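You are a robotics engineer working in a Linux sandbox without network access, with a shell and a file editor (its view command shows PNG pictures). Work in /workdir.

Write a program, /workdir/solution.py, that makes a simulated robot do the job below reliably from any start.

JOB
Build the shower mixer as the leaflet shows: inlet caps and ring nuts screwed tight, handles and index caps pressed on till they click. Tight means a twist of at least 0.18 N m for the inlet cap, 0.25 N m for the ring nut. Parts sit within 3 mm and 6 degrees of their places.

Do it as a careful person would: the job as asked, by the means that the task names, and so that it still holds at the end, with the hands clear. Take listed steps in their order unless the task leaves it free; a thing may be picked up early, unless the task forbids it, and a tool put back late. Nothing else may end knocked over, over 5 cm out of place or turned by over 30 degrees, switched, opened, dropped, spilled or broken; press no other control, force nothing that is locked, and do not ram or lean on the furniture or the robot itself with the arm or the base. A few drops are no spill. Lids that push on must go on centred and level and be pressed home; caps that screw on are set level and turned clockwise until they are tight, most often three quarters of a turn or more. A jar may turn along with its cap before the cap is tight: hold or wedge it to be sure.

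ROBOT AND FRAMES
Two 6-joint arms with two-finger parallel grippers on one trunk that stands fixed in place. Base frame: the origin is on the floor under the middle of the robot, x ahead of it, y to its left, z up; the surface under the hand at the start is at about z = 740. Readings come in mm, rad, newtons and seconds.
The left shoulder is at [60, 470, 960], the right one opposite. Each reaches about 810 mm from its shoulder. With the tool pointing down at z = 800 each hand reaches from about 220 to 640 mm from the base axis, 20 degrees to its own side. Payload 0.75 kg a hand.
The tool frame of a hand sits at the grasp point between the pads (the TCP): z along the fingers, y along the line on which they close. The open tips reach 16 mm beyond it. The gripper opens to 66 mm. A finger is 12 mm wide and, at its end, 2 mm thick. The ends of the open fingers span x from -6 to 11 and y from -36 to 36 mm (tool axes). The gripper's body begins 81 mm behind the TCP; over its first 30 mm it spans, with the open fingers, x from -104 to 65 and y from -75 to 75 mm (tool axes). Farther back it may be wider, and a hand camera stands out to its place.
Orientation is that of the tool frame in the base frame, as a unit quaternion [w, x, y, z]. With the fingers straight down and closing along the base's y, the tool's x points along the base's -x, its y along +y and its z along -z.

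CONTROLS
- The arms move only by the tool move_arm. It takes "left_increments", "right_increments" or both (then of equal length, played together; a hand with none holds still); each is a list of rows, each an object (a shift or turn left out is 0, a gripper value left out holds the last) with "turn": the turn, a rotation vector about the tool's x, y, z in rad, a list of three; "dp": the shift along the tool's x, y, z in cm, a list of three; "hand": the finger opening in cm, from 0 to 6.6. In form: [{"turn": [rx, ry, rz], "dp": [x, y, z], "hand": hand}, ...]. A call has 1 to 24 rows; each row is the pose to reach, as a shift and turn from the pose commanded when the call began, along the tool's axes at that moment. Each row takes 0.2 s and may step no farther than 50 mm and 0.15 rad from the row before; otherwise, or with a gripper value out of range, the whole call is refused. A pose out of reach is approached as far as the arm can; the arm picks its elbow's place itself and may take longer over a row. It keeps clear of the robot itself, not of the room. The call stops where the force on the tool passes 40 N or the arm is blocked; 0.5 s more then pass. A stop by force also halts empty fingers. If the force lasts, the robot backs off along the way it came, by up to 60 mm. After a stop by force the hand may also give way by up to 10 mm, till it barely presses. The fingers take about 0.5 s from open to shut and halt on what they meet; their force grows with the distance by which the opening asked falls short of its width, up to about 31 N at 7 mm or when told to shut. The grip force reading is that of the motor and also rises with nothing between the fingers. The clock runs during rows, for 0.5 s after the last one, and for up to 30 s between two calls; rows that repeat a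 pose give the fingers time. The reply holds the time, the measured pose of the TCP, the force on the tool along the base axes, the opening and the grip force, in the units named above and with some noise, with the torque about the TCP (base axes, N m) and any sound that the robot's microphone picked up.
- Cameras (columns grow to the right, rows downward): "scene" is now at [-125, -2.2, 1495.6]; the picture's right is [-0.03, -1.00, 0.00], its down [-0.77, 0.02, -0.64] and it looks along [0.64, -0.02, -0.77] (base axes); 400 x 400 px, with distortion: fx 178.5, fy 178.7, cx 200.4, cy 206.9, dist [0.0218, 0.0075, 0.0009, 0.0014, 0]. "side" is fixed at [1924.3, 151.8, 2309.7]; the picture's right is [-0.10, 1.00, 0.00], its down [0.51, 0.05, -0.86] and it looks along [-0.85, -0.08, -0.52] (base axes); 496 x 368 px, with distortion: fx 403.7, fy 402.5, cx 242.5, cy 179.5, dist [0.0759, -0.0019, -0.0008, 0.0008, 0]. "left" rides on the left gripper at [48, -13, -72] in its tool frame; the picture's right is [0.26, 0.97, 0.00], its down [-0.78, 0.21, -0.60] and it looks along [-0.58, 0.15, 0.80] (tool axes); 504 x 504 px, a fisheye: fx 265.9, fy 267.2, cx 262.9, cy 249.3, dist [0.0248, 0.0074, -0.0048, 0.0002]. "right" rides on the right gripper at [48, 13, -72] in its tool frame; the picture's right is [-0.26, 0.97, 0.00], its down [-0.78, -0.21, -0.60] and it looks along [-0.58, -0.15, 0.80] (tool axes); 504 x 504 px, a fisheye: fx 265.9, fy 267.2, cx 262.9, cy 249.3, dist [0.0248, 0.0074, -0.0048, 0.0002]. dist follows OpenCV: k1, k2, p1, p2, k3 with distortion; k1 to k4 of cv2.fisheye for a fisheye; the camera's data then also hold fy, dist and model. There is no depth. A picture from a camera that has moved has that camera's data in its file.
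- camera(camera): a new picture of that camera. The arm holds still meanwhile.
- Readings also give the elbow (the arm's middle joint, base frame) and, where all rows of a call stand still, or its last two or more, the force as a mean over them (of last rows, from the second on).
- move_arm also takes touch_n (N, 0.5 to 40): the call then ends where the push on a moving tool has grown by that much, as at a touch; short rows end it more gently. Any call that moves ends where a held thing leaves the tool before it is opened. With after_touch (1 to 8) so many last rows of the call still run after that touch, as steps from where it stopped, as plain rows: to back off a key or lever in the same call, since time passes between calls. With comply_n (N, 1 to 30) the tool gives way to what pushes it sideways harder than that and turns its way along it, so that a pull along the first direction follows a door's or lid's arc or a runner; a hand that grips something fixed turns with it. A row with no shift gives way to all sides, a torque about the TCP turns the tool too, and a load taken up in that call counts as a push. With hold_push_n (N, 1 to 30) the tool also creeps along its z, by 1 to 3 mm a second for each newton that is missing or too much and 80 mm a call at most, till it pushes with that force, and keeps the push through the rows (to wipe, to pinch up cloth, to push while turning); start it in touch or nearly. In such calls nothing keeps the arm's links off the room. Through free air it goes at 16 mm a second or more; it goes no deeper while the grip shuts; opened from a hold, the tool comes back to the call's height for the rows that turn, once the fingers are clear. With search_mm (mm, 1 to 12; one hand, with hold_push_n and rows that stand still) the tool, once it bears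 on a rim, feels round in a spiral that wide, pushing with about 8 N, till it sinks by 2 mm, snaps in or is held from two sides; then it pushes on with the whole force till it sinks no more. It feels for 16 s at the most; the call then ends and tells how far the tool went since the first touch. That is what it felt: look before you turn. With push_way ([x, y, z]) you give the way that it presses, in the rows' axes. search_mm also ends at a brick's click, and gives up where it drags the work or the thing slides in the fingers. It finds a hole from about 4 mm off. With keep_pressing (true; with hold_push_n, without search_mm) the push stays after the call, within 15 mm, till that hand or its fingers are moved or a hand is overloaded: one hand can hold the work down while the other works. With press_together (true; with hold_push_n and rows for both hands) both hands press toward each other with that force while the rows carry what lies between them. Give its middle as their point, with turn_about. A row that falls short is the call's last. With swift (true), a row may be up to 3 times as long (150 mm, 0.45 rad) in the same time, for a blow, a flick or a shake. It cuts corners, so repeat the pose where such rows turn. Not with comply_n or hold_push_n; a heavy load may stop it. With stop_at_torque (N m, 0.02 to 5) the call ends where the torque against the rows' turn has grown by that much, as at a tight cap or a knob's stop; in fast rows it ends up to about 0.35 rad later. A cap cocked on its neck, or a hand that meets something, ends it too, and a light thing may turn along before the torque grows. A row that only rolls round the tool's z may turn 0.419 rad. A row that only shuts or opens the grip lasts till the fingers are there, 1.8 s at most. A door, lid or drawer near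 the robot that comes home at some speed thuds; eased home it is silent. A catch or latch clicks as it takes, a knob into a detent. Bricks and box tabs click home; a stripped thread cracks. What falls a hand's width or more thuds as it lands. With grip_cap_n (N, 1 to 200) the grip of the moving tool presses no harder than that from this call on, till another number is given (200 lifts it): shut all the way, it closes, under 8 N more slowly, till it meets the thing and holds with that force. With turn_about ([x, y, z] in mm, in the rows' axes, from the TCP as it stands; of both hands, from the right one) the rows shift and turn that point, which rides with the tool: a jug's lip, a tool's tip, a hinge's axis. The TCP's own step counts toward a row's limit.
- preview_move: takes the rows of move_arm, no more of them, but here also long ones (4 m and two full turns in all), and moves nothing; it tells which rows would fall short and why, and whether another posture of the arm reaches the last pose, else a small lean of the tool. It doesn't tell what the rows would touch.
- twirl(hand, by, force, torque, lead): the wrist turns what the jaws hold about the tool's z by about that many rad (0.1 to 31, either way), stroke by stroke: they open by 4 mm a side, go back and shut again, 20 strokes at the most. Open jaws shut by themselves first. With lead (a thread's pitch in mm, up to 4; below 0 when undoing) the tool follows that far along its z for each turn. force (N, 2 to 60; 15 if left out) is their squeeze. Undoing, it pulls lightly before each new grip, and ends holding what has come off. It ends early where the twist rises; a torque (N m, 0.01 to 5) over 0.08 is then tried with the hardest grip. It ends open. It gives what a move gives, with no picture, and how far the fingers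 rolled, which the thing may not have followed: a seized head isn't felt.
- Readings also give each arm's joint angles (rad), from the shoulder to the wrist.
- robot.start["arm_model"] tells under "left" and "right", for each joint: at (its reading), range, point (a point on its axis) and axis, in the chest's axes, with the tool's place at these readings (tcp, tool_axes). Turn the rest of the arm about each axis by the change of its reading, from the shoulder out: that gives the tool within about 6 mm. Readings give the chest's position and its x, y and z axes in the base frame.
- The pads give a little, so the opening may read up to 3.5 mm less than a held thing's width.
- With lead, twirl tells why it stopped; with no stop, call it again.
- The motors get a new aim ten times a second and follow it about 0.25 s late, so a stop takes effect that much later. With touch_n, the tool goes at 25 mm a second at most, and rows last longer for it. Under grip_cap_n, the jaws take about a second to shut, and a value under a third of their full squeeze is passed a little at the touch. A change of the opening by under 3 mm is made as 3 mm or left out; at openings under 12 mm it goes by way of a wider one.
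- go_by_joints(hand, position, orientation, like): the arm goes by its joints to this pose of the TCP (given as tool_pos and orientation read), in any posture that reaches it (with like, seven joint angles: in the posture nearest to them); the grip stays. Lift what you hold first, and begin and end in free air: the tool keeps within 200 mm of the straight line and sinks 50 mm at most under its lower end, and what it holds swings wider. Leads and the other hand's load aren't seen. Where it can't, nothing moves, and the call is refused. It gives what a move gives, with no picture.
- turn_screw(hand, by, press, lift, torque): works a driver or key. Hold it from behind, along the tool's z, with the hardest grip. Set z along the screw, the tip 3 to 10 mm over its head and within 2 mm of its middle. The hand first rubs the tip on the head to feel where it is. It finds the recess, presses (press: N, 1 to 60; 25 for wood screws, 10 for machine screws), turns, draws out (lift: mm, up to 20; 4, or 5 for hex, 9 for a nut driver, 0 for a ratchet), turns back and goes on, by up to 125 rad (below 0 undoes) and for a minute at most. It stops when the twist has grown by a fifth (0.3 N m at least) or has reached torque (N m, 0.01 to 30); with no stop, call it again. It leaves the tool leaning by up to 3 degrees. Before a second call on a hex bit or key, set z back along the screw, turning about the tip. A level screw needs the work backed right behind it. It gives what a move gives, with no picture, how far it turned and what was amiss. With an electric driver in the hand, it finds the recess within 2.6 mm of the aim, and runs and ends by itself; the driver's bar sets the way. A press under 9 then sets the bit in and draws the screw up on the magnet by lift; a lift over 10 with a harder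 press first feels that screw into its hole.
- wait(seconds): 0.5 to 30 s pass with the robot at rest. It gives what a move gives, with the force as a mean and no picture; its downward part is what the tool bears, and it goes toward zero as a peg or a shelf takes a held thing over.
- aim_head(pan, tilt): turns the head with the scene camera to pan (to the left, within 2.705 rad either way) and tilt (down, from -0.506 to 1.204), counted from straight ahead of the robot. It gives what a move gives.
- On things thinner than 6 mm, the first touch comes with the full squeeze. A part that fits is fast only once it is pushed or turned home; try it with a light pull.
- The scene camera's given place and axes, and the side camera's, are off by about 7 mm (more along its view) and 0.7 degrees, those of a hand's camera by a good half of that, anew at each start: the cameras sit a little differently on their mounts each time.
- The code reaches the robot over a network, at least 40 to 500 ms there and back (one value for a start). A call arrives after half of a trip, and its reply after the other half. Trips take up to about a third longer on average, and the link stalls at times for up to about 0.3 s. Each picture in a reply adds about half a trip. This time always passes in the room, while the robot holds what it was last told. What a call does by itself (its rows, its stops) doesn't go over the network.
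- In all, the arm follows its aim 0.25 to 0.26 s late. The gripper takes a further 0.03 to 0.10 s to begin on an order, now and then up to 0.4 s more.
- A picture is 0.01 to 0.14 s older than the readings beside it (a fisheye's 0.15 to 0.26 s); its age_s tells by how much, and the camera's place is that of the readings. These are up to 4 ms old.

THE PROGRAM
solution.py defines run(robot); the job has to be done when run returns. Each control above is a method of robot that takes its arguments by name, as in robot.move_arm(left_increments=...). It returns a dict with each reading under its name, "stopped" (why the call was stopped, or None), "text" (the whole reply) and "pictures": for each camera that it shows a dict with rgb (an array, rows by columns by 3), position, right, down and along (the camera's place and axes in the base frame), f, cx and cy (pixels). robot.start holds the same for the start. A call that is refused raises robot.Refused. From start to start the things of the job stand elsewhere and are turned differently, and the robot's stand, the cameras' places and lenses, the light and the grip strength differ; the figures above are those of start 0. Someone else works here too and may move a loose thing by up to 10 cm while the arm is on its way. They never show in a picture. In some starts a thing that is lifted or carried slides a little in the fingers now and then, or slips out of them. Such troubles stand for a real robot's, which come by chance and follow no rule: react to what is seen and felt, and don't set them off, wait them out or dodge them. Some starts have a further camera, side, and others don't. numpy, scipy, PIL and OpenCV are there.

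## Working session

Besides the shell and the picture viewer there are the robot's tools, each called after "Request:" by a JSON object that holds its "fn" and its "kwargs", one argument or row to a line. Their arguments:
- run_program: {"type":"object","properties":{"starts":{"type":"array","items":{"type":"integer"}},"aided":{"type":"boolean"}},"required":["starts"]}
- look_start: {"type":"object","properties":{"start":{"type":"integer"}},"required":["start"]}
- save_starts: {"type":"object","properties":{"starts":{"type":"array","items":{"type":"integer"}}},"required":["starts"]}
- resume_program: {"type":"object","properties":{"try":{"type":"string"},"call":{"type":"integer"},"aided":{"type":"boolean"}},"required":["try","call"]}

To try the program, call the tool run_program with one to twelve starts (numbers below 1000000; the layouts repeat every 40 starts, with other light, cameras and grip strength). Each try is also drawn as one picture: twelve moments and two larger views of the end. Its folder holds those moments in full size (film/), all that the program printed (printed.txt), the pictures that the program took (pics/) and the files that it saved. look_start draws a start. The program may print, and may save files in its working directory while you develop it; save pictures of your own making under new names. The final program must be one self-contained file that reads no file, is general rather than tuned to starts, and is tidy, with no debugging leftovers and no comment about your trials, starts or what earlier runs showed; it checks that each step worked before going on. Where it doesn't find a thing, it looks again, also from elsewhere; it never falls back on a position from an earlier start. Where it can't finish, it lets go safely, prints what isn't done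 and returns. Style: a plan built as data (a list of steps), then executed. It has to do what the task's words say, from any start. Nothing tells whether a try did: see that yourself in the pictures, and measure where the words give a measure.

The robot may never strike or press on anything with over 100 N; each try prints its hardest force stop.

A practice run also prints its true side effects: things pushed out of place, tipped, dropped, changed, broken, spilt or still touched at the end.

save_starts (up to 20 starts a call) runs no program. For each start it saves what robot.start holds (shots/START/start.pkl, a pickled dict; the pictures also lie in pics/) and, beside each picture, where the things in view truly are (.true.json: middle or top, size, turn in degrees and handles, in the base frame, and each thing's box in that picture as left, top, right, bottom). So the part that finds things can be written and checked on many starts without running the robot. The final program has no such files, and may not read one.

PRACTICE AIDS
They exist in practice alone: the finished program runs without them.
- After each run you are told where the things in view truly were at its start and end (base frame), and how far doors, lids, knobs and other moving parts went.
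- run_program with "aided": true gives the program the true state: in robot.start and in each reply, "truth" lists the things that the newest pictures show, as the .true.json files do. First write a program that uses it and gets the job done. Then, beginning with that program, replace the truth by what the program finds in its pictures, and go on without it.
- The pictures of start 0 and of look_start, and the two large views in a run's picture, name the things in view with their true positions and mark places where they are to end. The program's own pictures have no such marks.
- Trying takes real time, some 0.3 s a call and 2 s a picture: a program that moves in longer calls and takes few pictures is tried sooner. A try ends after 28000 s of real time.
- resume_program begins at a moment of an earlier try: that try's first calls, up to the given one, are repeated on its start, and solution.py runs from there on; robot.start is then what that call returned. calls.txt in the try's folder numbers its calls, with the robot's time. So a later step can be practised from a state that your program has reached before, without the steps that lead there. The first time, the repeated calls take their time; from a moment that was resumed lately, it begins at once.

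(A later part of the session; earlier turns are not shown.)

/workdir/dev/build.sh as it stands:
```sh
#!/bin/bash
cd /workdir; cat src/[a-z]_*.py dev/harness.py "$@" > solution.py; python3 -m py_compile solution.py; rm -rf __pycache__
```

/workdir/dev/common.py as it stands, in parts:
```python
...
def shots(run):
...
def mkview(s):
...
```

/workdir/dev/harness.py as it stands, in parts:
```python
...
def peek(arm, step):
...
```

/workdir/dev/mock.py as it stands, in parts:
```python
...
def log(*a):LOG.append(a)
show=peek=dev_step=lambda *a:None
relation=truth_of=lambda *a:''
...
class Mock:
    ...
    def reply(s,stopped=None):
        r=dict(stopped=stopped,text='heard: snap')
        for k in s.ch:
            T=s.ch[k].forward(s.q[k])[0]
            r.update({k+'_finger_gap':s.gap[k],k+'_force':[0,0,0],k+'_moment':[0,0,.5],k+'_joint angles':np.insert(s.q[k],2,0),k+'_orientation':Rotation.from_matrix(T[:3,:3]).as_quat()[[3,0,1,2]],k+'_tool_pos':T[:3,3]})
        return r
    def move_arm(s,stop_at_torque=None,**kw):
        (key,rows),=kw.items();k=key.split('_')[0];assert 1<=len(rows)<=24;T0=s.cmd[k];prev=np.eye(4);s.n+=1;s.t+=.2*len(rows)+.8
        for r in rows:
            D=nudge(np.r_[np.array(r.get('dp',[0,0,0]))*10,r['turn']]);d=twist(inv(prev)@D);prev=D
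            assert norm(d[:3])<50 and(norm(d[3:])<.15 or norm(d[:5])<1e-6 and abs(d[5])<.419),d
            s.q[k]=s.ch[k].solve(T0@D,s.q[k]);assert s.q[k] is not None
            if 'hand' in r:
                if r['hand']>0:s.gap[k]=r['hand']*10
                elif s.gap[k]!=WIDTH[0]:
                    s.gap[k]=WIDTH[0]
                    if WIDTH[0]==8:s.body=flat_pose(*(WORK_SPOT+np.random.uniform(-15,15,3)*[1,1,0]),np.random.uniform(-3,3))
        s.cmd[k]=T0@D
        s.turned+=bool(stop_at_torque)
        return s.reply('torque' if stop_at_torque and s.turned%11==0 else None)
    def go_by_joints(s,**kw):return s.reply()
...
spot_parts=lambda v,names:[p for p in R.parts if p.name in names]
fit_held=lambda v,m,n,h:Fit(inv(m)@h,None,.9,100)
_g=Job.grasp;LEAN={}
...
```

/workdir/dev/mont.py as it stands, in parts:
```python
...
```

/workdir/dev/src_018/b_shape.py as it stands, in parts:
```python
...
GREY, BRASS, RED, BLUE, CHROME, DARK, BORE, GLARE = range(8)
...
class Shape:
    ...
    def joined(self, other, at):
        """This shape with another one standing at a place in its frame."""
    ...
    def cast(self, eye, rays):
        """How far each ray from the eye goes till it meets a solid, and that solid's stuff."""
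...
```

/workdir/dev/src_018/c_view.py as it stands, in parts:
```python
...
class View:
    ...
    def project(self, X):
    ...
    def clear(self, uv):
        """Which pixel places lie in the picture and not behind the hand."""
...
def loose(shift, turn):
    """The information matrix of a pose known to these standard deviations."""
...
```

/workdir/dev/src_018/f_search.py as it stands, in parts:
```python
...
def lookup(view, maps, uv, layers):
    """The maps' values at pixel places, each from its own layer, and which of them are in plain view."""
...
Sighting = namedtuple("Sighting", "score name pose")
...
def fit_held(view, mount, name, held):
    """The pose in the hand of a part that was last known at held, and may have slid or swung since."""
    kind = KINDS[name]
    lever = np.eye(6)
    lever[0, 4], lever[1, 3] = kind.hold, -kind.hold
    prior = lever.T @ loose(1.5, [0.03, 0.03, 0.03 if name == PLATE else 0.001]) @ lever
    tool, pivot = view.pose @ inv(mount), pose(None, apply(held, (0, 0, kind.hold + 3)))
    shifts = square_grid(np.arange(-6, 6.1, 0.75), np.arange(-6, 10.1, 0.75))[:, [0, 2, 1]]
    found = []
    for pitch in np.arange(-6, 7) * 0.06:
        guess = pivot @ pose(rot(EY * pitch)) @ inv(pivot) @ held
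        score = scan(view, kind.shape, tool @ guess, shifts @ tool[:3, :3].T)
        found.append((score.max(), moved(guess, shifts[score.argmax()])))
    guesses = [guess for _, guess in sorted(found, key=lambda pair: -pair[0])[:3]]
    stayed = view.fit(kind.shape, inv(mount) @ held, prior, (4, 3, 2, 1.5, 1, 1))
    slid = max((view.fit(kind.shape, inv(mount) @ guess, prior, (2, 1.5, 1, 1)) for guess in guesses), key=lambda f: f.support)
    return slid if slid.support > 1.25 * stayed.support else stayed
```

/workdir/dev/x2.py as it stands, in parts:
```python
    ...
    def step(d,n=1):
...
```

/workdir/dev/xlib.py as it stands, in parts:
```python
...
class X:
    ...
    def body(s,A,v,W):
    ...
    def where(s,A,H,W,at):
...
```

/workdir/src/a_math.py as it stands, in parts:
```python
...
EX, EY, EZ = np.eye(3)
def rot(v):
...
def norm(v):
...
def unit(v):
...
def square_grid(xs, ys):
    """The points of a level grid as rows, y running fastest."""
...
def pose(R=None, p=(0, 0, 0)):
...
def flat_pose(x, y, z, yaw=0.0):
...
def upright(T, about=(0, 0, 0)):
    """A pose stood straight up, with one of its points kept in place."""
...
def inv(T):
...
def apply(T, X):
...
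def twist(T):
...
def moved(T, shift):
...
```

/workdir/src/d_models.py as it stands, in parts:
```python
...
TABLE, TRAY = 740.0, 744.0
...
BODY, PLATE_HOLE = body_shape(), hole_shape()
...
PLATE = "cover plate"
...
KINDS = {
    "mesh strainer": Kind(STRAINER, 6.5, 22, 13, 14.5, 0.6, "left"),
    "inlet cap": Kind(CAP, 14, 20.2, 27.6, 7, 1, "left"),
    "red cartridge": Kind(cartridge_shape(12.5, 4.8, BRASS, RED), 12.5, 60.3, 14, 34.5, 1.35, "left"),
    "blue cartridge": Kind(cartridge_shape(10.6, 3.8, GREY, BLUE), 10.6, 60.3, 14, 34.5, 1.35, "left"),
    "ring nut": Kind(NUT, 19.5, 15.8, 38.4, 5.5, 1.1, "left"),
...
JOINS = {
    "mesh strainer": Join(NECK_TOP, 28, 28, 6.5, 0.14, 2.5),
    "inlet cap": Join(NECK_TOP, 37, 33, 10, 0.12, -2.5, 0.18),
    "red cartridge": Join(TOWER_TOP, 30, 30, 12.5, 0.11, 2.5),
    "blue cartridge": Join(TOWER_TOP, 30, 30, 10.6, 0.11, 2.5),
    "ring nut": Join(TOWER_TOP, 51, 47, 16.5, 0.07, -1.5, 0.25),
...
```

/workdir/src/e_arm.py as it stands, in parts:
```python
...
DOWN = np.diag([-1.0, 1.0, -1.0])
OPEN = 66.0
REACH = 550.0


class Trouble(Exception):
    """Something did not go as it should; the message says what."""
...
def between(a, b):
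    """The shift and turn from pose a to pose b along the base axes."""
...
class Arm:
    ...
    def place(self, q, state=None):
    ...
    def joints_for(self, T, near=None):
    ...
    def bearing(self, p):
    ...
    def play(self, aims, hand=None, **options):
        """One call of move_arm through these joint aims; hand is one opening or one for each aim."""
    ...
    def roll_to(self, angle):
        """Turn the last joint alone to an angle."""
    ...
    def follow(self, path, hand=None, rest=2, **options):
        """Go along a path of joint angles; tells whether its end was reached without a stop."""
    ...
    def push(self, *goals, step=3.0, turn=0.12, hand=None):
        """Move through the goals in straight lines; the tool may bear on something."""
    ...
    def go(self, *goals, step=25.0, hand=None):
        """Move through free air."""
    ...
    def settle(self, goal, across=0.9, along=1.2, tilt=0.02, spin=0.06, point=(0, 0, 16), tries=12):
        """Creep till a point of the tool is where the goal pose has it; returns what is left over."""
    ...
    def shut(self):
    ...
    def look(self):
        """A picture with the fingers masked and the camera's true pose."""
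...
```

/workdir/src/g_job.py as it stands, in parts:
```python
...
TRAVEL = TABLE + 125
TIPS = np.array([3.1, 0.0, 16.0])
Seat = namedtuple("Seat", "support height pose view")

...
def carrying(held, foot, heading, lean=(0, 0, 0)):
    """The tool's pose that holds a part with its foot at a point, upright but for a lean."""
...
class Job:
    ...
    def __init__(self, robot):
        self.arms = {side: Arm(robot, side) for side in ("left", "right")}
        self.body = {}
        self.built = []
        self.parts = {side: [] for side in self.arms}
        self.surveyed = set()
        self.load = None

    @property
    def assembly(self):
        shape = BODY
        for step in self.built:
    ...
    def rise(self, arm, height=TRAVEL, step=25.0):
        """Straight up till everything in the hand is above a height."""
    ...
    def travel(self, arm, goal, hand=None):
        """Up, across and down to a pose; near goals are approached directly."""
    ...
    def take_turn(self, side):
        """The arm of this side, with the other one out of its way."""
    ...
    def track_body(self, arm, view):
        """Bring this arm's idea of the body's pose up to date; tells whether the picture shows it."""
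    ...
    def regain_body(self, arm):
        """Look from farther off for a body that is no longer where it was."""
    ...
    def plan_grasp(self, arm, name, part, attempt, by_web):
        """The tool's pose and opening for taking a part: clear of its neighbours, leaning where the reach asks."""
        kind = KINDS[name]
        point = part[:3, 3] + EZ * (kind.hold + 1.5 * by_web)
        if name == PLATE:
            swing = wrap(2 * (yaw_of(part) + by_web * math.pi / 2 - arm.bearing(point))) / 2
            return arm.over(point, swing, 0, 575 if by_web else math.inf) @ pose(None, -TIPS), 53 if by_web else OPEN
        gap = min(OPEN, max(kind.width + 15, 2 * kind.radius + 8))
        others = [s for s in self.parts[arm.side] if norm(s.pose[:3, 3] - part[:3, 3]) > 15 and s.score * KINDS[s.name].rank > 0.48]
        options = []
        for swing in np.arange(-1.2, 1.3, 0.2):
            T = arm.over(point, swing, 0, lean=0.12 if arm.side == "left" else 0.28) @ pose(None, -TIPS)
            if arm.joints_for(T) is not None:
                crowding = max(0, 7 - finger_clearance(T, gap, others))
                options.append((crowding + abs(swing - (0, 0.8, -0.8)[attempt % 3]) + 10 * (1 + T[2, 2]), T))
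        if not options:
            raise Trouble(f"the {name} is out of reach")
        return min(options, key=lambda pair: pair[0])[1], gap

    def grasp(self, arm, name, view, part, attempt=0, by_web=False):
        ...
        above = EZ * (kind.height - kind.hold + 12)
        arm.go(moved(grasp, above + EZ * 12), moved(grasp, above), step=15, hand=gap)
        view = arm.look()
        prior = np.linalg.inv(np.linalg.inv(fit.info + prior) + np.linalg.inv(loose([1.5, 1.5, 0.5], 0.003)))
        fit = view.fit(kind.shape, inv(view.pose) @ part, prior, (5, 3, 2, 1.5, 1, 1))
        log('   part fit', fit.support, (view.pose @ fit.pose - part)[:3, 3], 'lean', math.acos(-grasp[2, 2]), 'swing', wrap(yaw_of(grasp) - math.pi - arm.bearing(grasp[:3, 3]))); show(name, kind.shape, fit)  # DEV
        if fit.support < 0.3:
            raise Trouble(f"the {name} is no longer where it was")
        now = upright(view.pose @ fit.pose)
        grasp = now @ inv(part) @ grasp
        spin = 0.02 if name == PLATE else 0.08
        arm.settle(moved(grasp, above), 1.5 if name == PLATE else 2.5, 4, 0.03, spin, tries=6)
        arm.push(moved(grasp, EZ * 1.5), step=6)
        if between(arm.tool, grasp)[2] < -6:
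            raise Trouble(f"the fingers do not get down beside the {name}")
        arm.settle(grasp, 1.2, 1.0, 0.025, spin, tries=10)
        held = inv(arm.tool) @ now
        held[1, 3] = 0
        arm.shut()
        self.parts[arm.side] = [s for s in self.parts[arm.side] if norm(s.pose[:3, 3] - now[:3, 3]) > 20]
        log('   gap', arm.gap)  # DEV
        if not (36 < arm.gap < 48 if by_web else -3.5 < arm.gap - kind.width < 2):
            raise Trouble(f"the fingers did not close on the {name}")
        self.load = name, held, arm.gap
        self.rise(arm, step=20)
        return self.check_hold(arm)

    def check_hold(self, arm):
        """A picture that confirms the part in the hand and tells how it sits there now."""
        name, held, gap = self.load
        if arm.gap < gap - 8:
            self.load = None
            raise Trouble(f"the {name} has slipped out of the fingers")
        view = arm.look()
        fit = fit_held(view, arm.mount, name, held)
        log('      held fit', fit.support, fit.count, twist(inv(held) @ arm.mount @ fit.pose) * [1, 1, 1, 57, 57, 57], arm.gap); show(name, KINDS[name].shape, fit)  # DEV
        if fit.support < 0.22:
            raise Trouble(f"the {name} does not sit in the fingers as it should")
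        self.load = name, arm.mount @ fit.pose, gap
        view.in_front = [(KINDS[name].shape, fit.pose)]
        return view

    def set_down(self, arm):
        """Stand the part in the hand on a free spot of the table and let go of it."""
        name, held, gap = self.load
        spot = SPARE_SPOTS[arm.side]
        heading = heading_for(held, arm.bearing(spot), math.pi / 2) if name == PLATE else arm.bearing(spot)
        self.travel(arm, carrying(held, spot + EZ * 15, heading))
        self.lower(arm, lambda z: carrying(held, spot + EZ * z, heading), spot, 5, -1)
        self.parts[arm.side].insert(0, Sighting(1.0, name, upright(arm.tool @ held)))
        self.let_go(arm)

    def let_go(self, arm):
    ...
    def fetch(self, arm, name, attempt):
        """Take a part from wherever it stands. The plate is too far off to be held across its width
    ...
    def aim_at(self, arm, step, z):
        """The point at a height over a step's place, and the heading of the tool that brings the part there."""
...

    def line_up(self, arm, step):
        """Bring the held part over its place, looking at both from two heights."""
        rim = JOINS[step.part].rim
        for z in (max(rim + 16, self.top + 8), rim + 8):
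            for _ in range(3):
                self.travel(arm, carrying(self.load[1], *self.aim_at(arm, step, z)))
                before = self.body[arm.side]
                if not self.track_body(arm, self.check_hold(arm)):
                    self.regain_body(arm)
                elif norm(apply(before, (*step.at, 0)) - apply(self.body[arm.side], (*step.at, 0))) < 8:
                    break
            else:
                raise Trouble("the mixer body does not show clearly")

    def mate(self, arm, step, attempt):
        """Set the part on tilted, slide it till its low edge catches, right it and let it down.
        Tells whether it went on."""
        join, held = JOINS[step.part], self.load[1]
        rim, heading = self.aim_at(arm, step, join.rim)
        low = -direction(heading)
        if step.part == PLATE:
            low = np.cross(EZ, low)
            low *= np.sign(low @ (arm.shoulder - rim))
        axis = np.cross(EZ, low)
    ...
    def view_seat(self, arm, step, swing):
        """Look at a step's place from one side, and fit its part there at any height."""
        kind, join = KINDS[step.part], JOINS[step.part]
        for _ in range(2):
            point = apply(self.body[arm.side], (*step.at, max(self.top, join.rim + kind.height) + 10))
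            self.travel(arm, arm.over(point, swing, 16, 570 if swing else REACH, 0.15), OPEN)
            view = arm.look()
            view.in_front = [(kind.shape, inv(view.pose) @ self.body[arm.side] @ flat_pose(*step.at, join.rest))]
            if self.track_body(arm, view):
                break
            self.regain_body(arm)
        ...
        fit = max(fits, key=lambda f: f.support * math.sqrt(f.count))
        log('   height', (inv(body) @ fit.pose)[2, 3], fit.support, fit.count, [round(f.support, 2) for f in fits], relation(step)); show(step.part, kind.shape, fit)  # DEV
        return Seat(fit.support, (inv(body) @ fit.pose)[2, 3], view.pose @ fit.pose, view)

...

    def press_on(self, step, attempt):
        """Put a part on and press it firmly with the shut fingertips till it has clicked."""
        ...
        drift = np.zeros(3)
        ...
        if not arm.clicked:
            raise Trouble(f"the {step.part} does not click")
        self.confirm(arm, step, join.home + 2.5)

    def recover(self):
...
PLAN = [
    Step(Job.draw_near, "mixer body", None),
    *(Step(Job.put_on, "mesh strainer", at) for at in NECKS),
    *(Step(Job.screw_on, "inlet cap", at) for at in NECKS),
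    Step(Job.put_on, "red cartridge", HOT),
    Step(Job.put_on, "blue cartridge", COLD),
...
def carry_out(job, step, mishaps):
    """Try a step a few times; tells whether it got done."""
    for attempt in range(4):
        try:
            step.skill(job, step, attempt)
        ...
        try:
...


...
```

```bash
cd /workdir/dev; cat > q5.py <<'E'
from common import *
import collections
R=collections.defaultdict(list)
def asm(built):
    s=BODY
    for n,at in built:s=s.joined(KINDS[n].shape,np.array([*at,JOINS[n].home]))
    return s
def seat(view,bodyT,built,part,at):
    kind,join=KINDS[part],JOINS[part];body=inv(view.pose)@bodyT
    view.in_front=[(asm(built),body)] if part!=PLATE else []
    prior=loose([0.5,0.5,3],[0.01,0.01,0.003])
    fits=[view.fit(kind.shape,body@flat_pose(*at,z),prior,(3,2,1.2,1)) for z in np.arange(join.home,join.rim+3,3)]
    fit=max(fits,key=lambda f:f.support*math.sqrt(f.count));return fit.support,(inv(body)@fit.pose)[2,3]
for run in sys.argv[1:]:
    S=shots(run)
    for s,nx in zip(S,S[1:]+[None]):
        if s['fits'] and s['fits'][0][0]=='body' and s['gap']>60 and (nx is None or len(nx['built'])>len(s['built'])):
            k=len(s['built'])+1;step=PLAN[k];v=mkview(s);B=upright(v.pose@s['fits'][0][1],(0,0,50))
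            R[step.part.replace('red ','').replace('blue ',''),'present'].append(seat(v,B,s['built'],step.part,step.at)[0])
            built=s['built']+[(step.part,step.at)]
            later=[t for t in PLAN[k+1:] if t.at==step.at][:1]+[t for t in PLAN[k+1:k+2] if t.at!=step.at]
            for t in later:R[t.part.replace('red ','').replace('blue ',''),'absent'].append(seat(v,B,built,t.part,t.at)[0])
for k in sorted(R):print(k,len(R[k]),np.percentile(R[k],[0,10,50,90,100]))
E
python3 q5.py $(ls ../runs | grep 019)
```

```text
('cartridge', 'absent') 14 [0.   0.1  0.16 0.27 0.3 ]
('cartridge', 'present') 14 [0.32 0.4  0.57 0.72 0.76]
('chrome sleeve', 'absent') 28 [0.17 0.2  0.22 0.26 0.37]
('chrome sleeve', 'present') 14 [0.56 0.62 0.66 0.71 0.72]
('cover plate', 'absent') 7 [0.31 0.31 0.34 0.37 0.38]
('cover plate', 'present') 7 [0.49 0.51 0.54 0.58 0.58]
('handle', 'absent') 28 [0.06 0.07 0.1  0.16 0.18]
('handle', 'present') 14 [0.67 0.68 0.74 0.82 0.85]
('index cap', 'absent') 28 [0.03 0.12 0.18 0.33 0.4 ]
('index cap', 'present') 14 [0.3  0.34 0.41 0.44 0.46]
('inlet cap', 'absent') 32 [0.   0.01 0.11 0.16 0.29]
('inlet cap', 'present') 15 [0.3  0.34 0.49 0.61 0.7 ]
('mesh strainer', 'absent') 8 [0.   0.   0.13 0.37 0.51]
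('mesh strainer', 'present') 16 [0.58 0.61 0.7  0.77 0.82]
('ring nut', 'absent') 28 [0.12 0.13 0.19 0.28 0.39]
('ring nut', 'present') 14 [0.39 0.41 0.49 0.58 0.62]
```

```bash
cd /workdir/dev; cat >> ../src/f_search.py <<'E'


def colour_gain(view, T, without, name, at):
    """How much better the colours in a picture agree with a shape once a part stands on it at a place."""
    kind, eye = KINDS[name], apply(inv(T), view.pose[:3, 3])
    span = np.linspace(-1.6, 1.6, 40) * kind.radius
    rays = unit(square_grid(span, span) + at + EZ * kind.height / 2 - eye)
    uv = view.project(apply(inv(view.pose) @ T, eye + 100 * rays))
    before, after = (np.where(np.isin(stuff, (BRASS, RED, BLUE)), stuff, GREY)
                     for _, stuff in (shape.cast(eye, rays) for shape in (without, without.joined(kind.shape, at))))
    differ = (before != after) & view.clear(uv)
    gain = lookup(view, view.tints, uv, after)[0] - lookup(view, view.tints, uv, before)[0]
    return float(gain[differ].sum() / max(differ.sum(), 10))
E
python3 - <<'E'
s=open('q5.py').read()
s=s.replace("return fit.support,(inv(body)@fit.pose)[2,3]","return [(fit.support,colour_gain(view,bodyT,asm(built),part,(inv(body)@fit.pose)[:3,3]))]")
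s=s.replace("for k in sorted(R):print(k,len(R[k]),np.percentile(R[k],[0,10,50,90,100]))","for k in sorted(R):a=np.array(R[k]);print(k,len(a),np.percentile(a[:,1],[0,10,50,90,100]),np.percentile(a[:,0]+0.3*a[:,1],[0,10,50,90,100]))")
open('q5.py','w').write(s)
E
python3 q5.py $(ls ../runs | grep -E "019|018")
```

```text
('cartridge', 'absent') 22 [-1.   -1.   -0.97 -0.7   0.  ] [-0.17 -0.17 -0.09  0.    0.15]
('cartridge', 'present') 22 [-0.26  0.13  0.48  0.57  0.64] [0.33 0.44 0.72 0.89 0.95]
('chrome sleeve', 'absent') 44 [-1.   -0.89 -0.73 -0.34  0.62] [-0.13 -0.08  0.02  0.14  0.45]
('chrome sleeve', 'present') 22 [-0.21 -0.14 -0.04  0.03  0.11] [0.56 0.58 0.64 0.71 0.72]
('cover plate', 'absent') 11 [-0.98 -0.96 -0.88 -0.6  -0.5 ] [0.03 0.06 0.07 0.18 0.25]
('cover plate', 'present') 11 [0.96 0.96 0.99 1.   1.  ] [0.78 0.82 0.85 0.91 0.94]
('handle', 'absent') 44 [-0.99 -0.84 -0.73 -0.65 -0.57] [-0.22 -0.17 -0.11 -0.05 -0.01]
('handle', 'present') 22 [0.71 0.75 0.84 0.88 0.9 ] [0.88 0.94 1.   1.08 1.12]
('index cap', 'absent') 44 [-0.83 -0.76 -0.63 -0.41  0.16] [-0.14 -0.07  0.01  0.2   0.26]
('index cap', 'present') 22 [0.81 0.85 0.93 0.99 1.  ] [0.6  0.63 0.68 0.74 0.82]
('inlet cap', 'absent') 48 [-1.   -0.96 -0.9   0.    0.  ] [-0.22 -0.2  -0.14  0.    0.07]
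('inlet cap', 'present') 23 [0.68 0.76 0.9  0.91 0.96] [0.56 0.58 0.74 0.85 0.95]
('mesh strainer', 'absent') 12 [-1.   -0.96 -0.83  0.    0.  ] [-0.3  -0.16  0.    0.11  0.36]
('mesh strainer', 'present') 24 [0.62 0.67 0.84 0.94 0.99] [0.78 0.88 0.96 1.   1.04]
('ring nut', 'absent') 44 [-0.93 -0.89 -0.77 -0.46  0.  ] [-0.15 -0.12 -0.04  0.1   0.28]
('ring nut', 'present') 22 [-0.52 -0.    0.42  0.62  0.85] [0.25 0.43 0.64 0.74 0.78]
```

```bash
cd /workdir; python3 - <<'E'
def sub(f,a,b):
    s=open(f).read(); assert s.count(a)==1,(f,a,s.count(a)); open(f,'w').write(s.replace(a,b))
sub('src/f_search.py','slid.support > 1.25 * stayed.support','slid.support > max(0.42, 1.25 * stayed.support)')
f='src/g_job.py'
sub(f,'Seat = namedtuple("Seat", "support height pose view")','Seat = namedtuple("Seat", "evidence height pose view")\nLOOSE, PLACED, FAST = range(3)')
sub(f,'''        self.load = None

    @property
    def assembly''','''        self.load = None
        self.stage = LOOSE

    @property
    def assembly''')
sub(f,'''            if arm.joints_for(T) is not None:
                crowding''','''            T = moved(T, EZ * 4.7 * abs(T[2, 0]))
            if arm.joints_for(T) is not None:
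                crowding''')
s=open(f).read()
a=s.index('        now = upright(view.pose @ fit.pose)\n');b=s.index('    def set_down(')
s=s[:a]+'''        now = upright(view.pose @ fit.pose)
        self.close_on(arm, name, now, now @ inv(part) @ grasp, above, (36, 48) if by_web else None)

    def close_on(self, arm, name, part, grasp, above, gaps=None):
        """Come down from above a grasp pose, shut the fingers on a part and lift it."""
        least, most = gaps or KINDS[name].width + np.array([-3.5, 2])
        spin = 0.02 if name == PLATE else 0.08
        arm.settle(moved(grasp, above), 1.5 if name == PLATE else 2.5, 4, 0.03, spin, tries=6)
        arm.push(moved(grasp, EZ * 1.5), step=6)
        if between(arm.tool, grasp)[2] < -6:
            raise Trouble(f"the fingers do not get down beside the {name}")
        arm.settle(grasp, 1.2, 1.0, 0.025, spin, tries=10)
        held = inv(arm.tool) @ part
        held[1, 3] = 0
        arm.shut()
        self.parts[arm.side] = [s for s in self.parts[arm.side] if norm(s.pose[:3, 3] - part[:3, 3]) > 20]
        log('   gap', arm.gap)  # DEV
        if not least < arm.gap < most:
            raise Trouble(f"the fingers did not close on the {name}")
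        self.load = name, held, arm.gap
        self.rise(arm, step=20)
        self.check_hold(arm)

    def check_hold(self, arm):
        """A picture of the part in the hand, and whether it plainly shows how the part sits there now."""
        name, held, gap = self.load
        if arm.gap < gap - 8:
            self.load = None
            raise Trouble(f"the {name} has slipped out of the fingers")
        view = arm.look()
        fit = fit_held(view, arm.mount, name, held)
        log('      held fit', fit.support, fit.count, twist(inv(held) @ arm.mount @ fit.pose) * [1, 1, 1, 57, 57, 57], arm.gap); show(name, KINDS[name].shape, fit)  # DEV
        if fit.support > 0.33:
            self.load = name, arm.mount @ fit.pose, gap
        view.in_front = [(KINDS[name].shape, inv(arm.mount) @ self.load[1])]
        return view, fit.support > 0.33

'''+s[b:]
a=s.index('    def line_up(');b=s.index('    def mate(')
s=s[:a]+'''    def line_up(self, arm, step):
        """Bring the held part over its place. It is looked at against the bare table on the way, and
        then together with the body from two heights."""
        rim = JOINS[step.part].rim
        for aside in ((70, 125), (20, 160)):
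            porch = self.body[arm.side][:3, 3] + (aside[0], arm.way * aside[1], TRAVEL - TABLE)
            self.travel(arm, carrying(self.load[1], porch, self.aim_at(arm, step, rim)[1]))
            if self.check_hold(arm)[1]:
                break
        else:
            raise Trouble(f"the {step.part} does not sit in the fingers as it should")
        for z in (max(rim + 16, self.top + 8), rim + 8):
            for _ in range(3):
                self.travel(arm, carrying(self.load[1], *self.aim_at(arm, step, z)))
                before = self.body[arm.side]
                if not self.track_body(arm, self.check_hold(arm)[0]):
                    self.regain_body(arm)
                elif norm(apply(before, (*step.at, 0)) - apply(self.body[arm.side], (*step.at, 0))) < 8:
                    break
            else:
                raise Trouble("the mixer body does not show clearly")

'''+s[b:]
a=s.index("        log('   height'");b=s.index('    def press_on(')
s=s[:a]+'''        at = (inv(body) @ fit.pose)[:3, 3]
        evidence = fit.support + 0.3 * colour_gain(view, self.body[arm.side], self.assembly, step.part, at)
        log('   height', at[2], evidence, fit.count, [round(f.support, 2) for f in fits], relation(step)); show(step.part, kind.shape, fit)  # DEV
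        return Seat(evidence, at[2], view.pose @ fit.pose, view)

    def inspect(self, arm, step, most):
        """How a step's part sits on its place, or None if it is not there. Unless it plainly sits no
        higher than this, it is looked at from other sides too."""
        seats = []
        for swing in (0, 0.8, -0.8):
            seats.append(self.view_seat(arm, step, swing))
            if seats[-1].evidence > 0.45 and seats[-1].height <= most:
                return seats[-1]
        best = max(seats, key=lambda seat: seat.evidence)
        return best if best.evidence > 0.4 else None

    def confirm(self, arm, step, most):
        seat = self.inspect(arm, step, most)
        if seat is None:
            raise Trouble(f"the {step.part} does not sit on its place")
        if seat.height > most:
            raise Trouble(f"the {step.part} sits too high")

    def retake(self, arm, step, height):
        """Take a part that sits high or askew on its place back into the hand."""
        kind = KINDS[step.part]
        part = self.body[arm.side] @ flat_pose(*step.at, height)
        grasp, gap = self.plan_grasp(arm, step.part, part, 0, False)
        above = EZ * (kind.height - kind.hold + 16)
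        self.travel(arm, moved(grasp, above), gap + 6)
        self.close_on(arm, step.part, part, grasp, above)

    def put_on(self, step, attempt):
        """Fetch a part and put it on its place, unless it is there already; returns its arm."""
        arm, join = self.take_turn(KINDS[step.part].side), JOINS[step.part]
        if self.stage == FAST:
            return arm
        if self.stage == PLACED:
            seat = self.inspect(arm, step, join.rest + 4)
            if seat and seat.height <= join.rest + 4 and attempt < 2:
                return arm
            self.stage = LOOSE
            self.retake(arm, step, seat.height if seat else join.rest + 1)
        else:
            self.fetch(arm, step.part, attempt)
        arm.clicked = False
        for again in range(5):
            self.line_up(arm, step)
            if self.mate(arm, step, again):
                self.stage = FAST if arm.clicked else PLACED
                self.let_go(arm)
                self.confirm(arm, step, join.rest + 4)
                return arm
        raise Trouble(f"the {step.part} does not go on")

    def screw_on(self, step, attempt):
        """Put a part on its thread and turn it clockwise, stroke by stroke, till it stops. It is then
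        pulled tight in further grips, in each of which the fingers slip round it."""
        arm, kind, join = self.put_on(step, attempt), KINDS[step.part], JOINS[step.part]
        if self.stage == FAST:
            self.view_seat(arm, step, 0)
        wrench = Wrench(arm, step.part, apply(self.body[arm.side], (*step.at, join.home + 4.5)))
        wrench.come_down()
        twists, free = [], True
        for _ in range(16):
            if free:
                free = wrench.stroke()
                continue
            twists.append(wrench.strain())
            peek(arm, step)  # DEV
            if twists[-1] < 0.17:
                twists, free = [], True
            elif len(twists) > (1 if max(twists) > join.twist + 0.1 else 3):
                break
        log('   twists', *twists)  # DEV
        self.rise(arm, TABLE + max(join.home + kind.height, self.top) + 10, 8)
        if twists:
            self.stage = FAST
        if max(twists, default=0) < join.twist + 0.03:
            raise Trouble(f"the {step.part} does not get tight")
        self.confirm(arm, step, join.home + 2.5)

'''+s[b:]
s=s.replace('''            raise Trouble(f"the {step.part} does not click")
''','''            raise Trouble(f"the {step.part} does not click")
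        self.stage = FAST
''')
s=s.replace('''    """Try a step a few times; tells whether it got done."""
    for attempt in range(4):''','''    """Try a step a few times; tells whether it got done."""
    job.stage = LOOSE
    for attempt in range(6):''')
open(f,'w').write(s)
open('src/e_arm.py','a').write('''

class Wrench:
    """A hand that turns a threaded part about the upright axis through a point at its fingertips."""

    def __init__(self, arm, name, point):
        self.arm, self.name, self.point = arm, name, point
        self.kind, self.heading, self.zero = KINDS[name], arm.bearing(point), 0.0
        self.zero = self.joints(0.0)[5]

    def at(self, wrist, z=0.0):
        """The tool's pose on the axis for an angle of the last joint."""
        return pose(rot(EZ * (self.heading + wrist - self.zero)) @ DOWN, self.point + EZ * z) @ pose(None, -TIPS)

    def joints(self, wrist, z=0.0):
        q = self.arm.joints_for(self.at(wrist, z))
        if q is None:
            raise Trouble(f"the {self.name} cannot be reached from straight above")
        return q

    def come_down(self):
        above = self.at(self.zero, self.kind.height + 8)
        self.arm.go(above, hand=self.kind.width + 16)
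        self.arm.settle(above, 2.5, 4, tries=5)

    def grip(self, wrist):
        arm = self.arm
        arm.push(self.at(arm.q[5]), step=5)
        arm.roll_to(wrist + 0.05)
        arm.push(self.at(wrist))
        arm.settle(self.at(wrist))
        arm.shut()
        log('   regrip', arm.gap)  # DEV
        self.centred()

    def ungrip(self):
        self.arm.play([self.arm.aim] * 2, self.kind.width + 16)

    def centred(self):
        """Learn where the axis is from the shut fingers; tells whether the part is still well between them."""
        if abs(self.arm.gap - self.kind.width + 1) > 3:
            raise Trouble(f"the fingers do not hold the {self.name}")
        tool = self.arm.tool
        along, across = (apply(tool, TIPS) - self.point) @ tool[:3, :2]
        self.point = self.point + 0.4 * across * tool[:3, 1] * [1, 1, 0]
        log('         drift', along, across, self.arm.q[5], self.arm.moment[2], self.arm.gap, self.arm.force)  # DEV
        return abs(along) < 4.5

    def turn(self, start, by, pace, **options):
        """Turn clockwise; tells whether that went without a stop and left the grip sound."""
        wrists = np.linspace(start, start - by, math.ceil(by / pace) + 1)
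        through = self.arm.follow([self.joints(wrist, -1.5) for wrist in wrists], **options)
        return self.centred() and through

    def stroke(self):
        """Grip, turn as far as the wrist goes and let go; tells whether the part turned freely."""
        self.grip(2.8)
        free = all(self.turn(start, 0.875, 0.13, rest=0, stop_at_torque=0.12) and self.arm.moment[2] < 0.2
                   for start in 2.8 - 0.875 * np.arange(6))
        self.ungrip()
        return free

    def strain(self):
        """Grip, turn a little and slowly and let go; returns the greatest twist felt."""
        self.grip(self.zero + 0.2)
        felt = []
        for start in self.zero + 0.2 - 0.075 * np.arange(7):
            sound = self.turn(start, 0.075, 0.02)
            felt.append(self.arm.moment[2])
            if not sound:
                break
        self.ungrip()
        return max(felt)
''')
sub('src/e_arm.py','REACH = 550.0\n','REACH = 550.0\nTIPS = np.array([3.1, 0.0, 16.0])\n')
sub('src/g_job.py','TIPS = np.array([3.1, 0.0, 16.0])\n','')
E
cd dev; sed -i "s/k+'_moment':\[0,0,.5\]/k+'_moment':[0,0,.5 if s.turned%22==0 else 0]/; s/s.turned%11==0/s.turned%22==0/; s/^fit_held=/colour_gain=lambda *a:1\nfit_held=/; s/text='heard: snap'/text='heard: snap' if s.gap['right']==WIDTH[0] and JOB and not JOB[0].load else ''/" mock.py; python3 mock.py 0 1 12 30
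```

```text
0 673 139 1365 The mixer is built.
1 666 139 1359 The mixer is built.
12 667 139 1354 The mixer is built.
30 681 139 1384 The mixer is built.
mesh strainer [0.12 0.12]; inlet cap [0.12 0.13]; red cartridge [0.12 0.12]; blue cartridge [0.12 0.12]; ring nut [0.18 0.28]; chrome sleeve [0.28 0.29]; cover platew [0.12 0.22]; cover plate [0. 0.]; red handle [0.28 0.29]; blue handle [0.28 0.28]; red index cap [0.28 0.29]; blue index cap [0.28 0.28]; 
```

```bash
cd /workdir; python3 - <<'E'
def sub(f,a,b):
    s=open(f).read(); assert s.count(a)==1,(f,a,s.count(a)); open(f,'w').write(s.replace(a,b))
f='src/g_job.py'
sub(f,'\nLOOSE, PLACED, FAST = range(3)','')
sub(f,'''        self.load = None
        self.stage = LOOSE
''','''        self.load = None
        self.delivered = False
''')
sub(f,'''        if self.stage == FAST:
            return arm
        if self.stage == PLACED:
            seat = self.inspect(arm, step, join.rest + 4)
            if seat and seat.height <= join.rest + 4 and attempt < 2:
                return arm
            self.stage = LOOSE
''','''        if self.delivered:
            seat = self.inspect(arm, step, join.rest + 4)
            if seat and seat.height <= join.rest + 4:
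                return arm
            self.delivered = False
''')
sub(f,'''                self.stage = FAST if arm.clicked else PLACED
''','')
sub(f,'''        if self.stage == FAST:
            self.view_seat(arm, step, 0)
''','')
sub(f,'''        if twists:
            self.stage = FAST
''','')
sub(f,'''        self.stage = FAST
''','')
sub(f,'job.stage = LOOSE','job.delivered = False')
sub(f,'''as it should")
        for z in''','''as it should")
        self.delivered = True
        for z in''')
sub(f,'''        self.parts[arm.side].insert(0, Sighting(1.0, name, upright(arm.tool @ held)))
''','''        self.parts[arm.side].insert(0, Sighting(1.0, name, upright(arm.tool @ held)))
        self.delivered = False
''')
sub(f,'Seat = namedtuple("Seat", "evidence height pose view")','Seat = namedtuple("Seat", "evidence height")')
sub(f,'Seat(evidence, at[2], view.pose @ fit.pose, view)','Seat(evidence, at[2])')
E
cd dev; python3 mock.py 0 1; cd ..; dev/build.sh
```

```text
0 676 139 1365 The mixer is built.
1 670 139 1356 The mixer is built.
mesh strainer [0.12 0.12]; inlet cap [0.12 0.13]; red cartridge [0.12 0.12]; blue cartridge [0.12 0.12]; ring nut [0.16 0.22]; chrome sleeve [0.28 0.29]; cover platew [0.13 0.22]; cover plate [0. 0.]; red handle [0.28 0.29]; blue handle [0.28 0.28]; red index cap [0.28 0.29]; blue index cap [0.28 0.28]; 
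```

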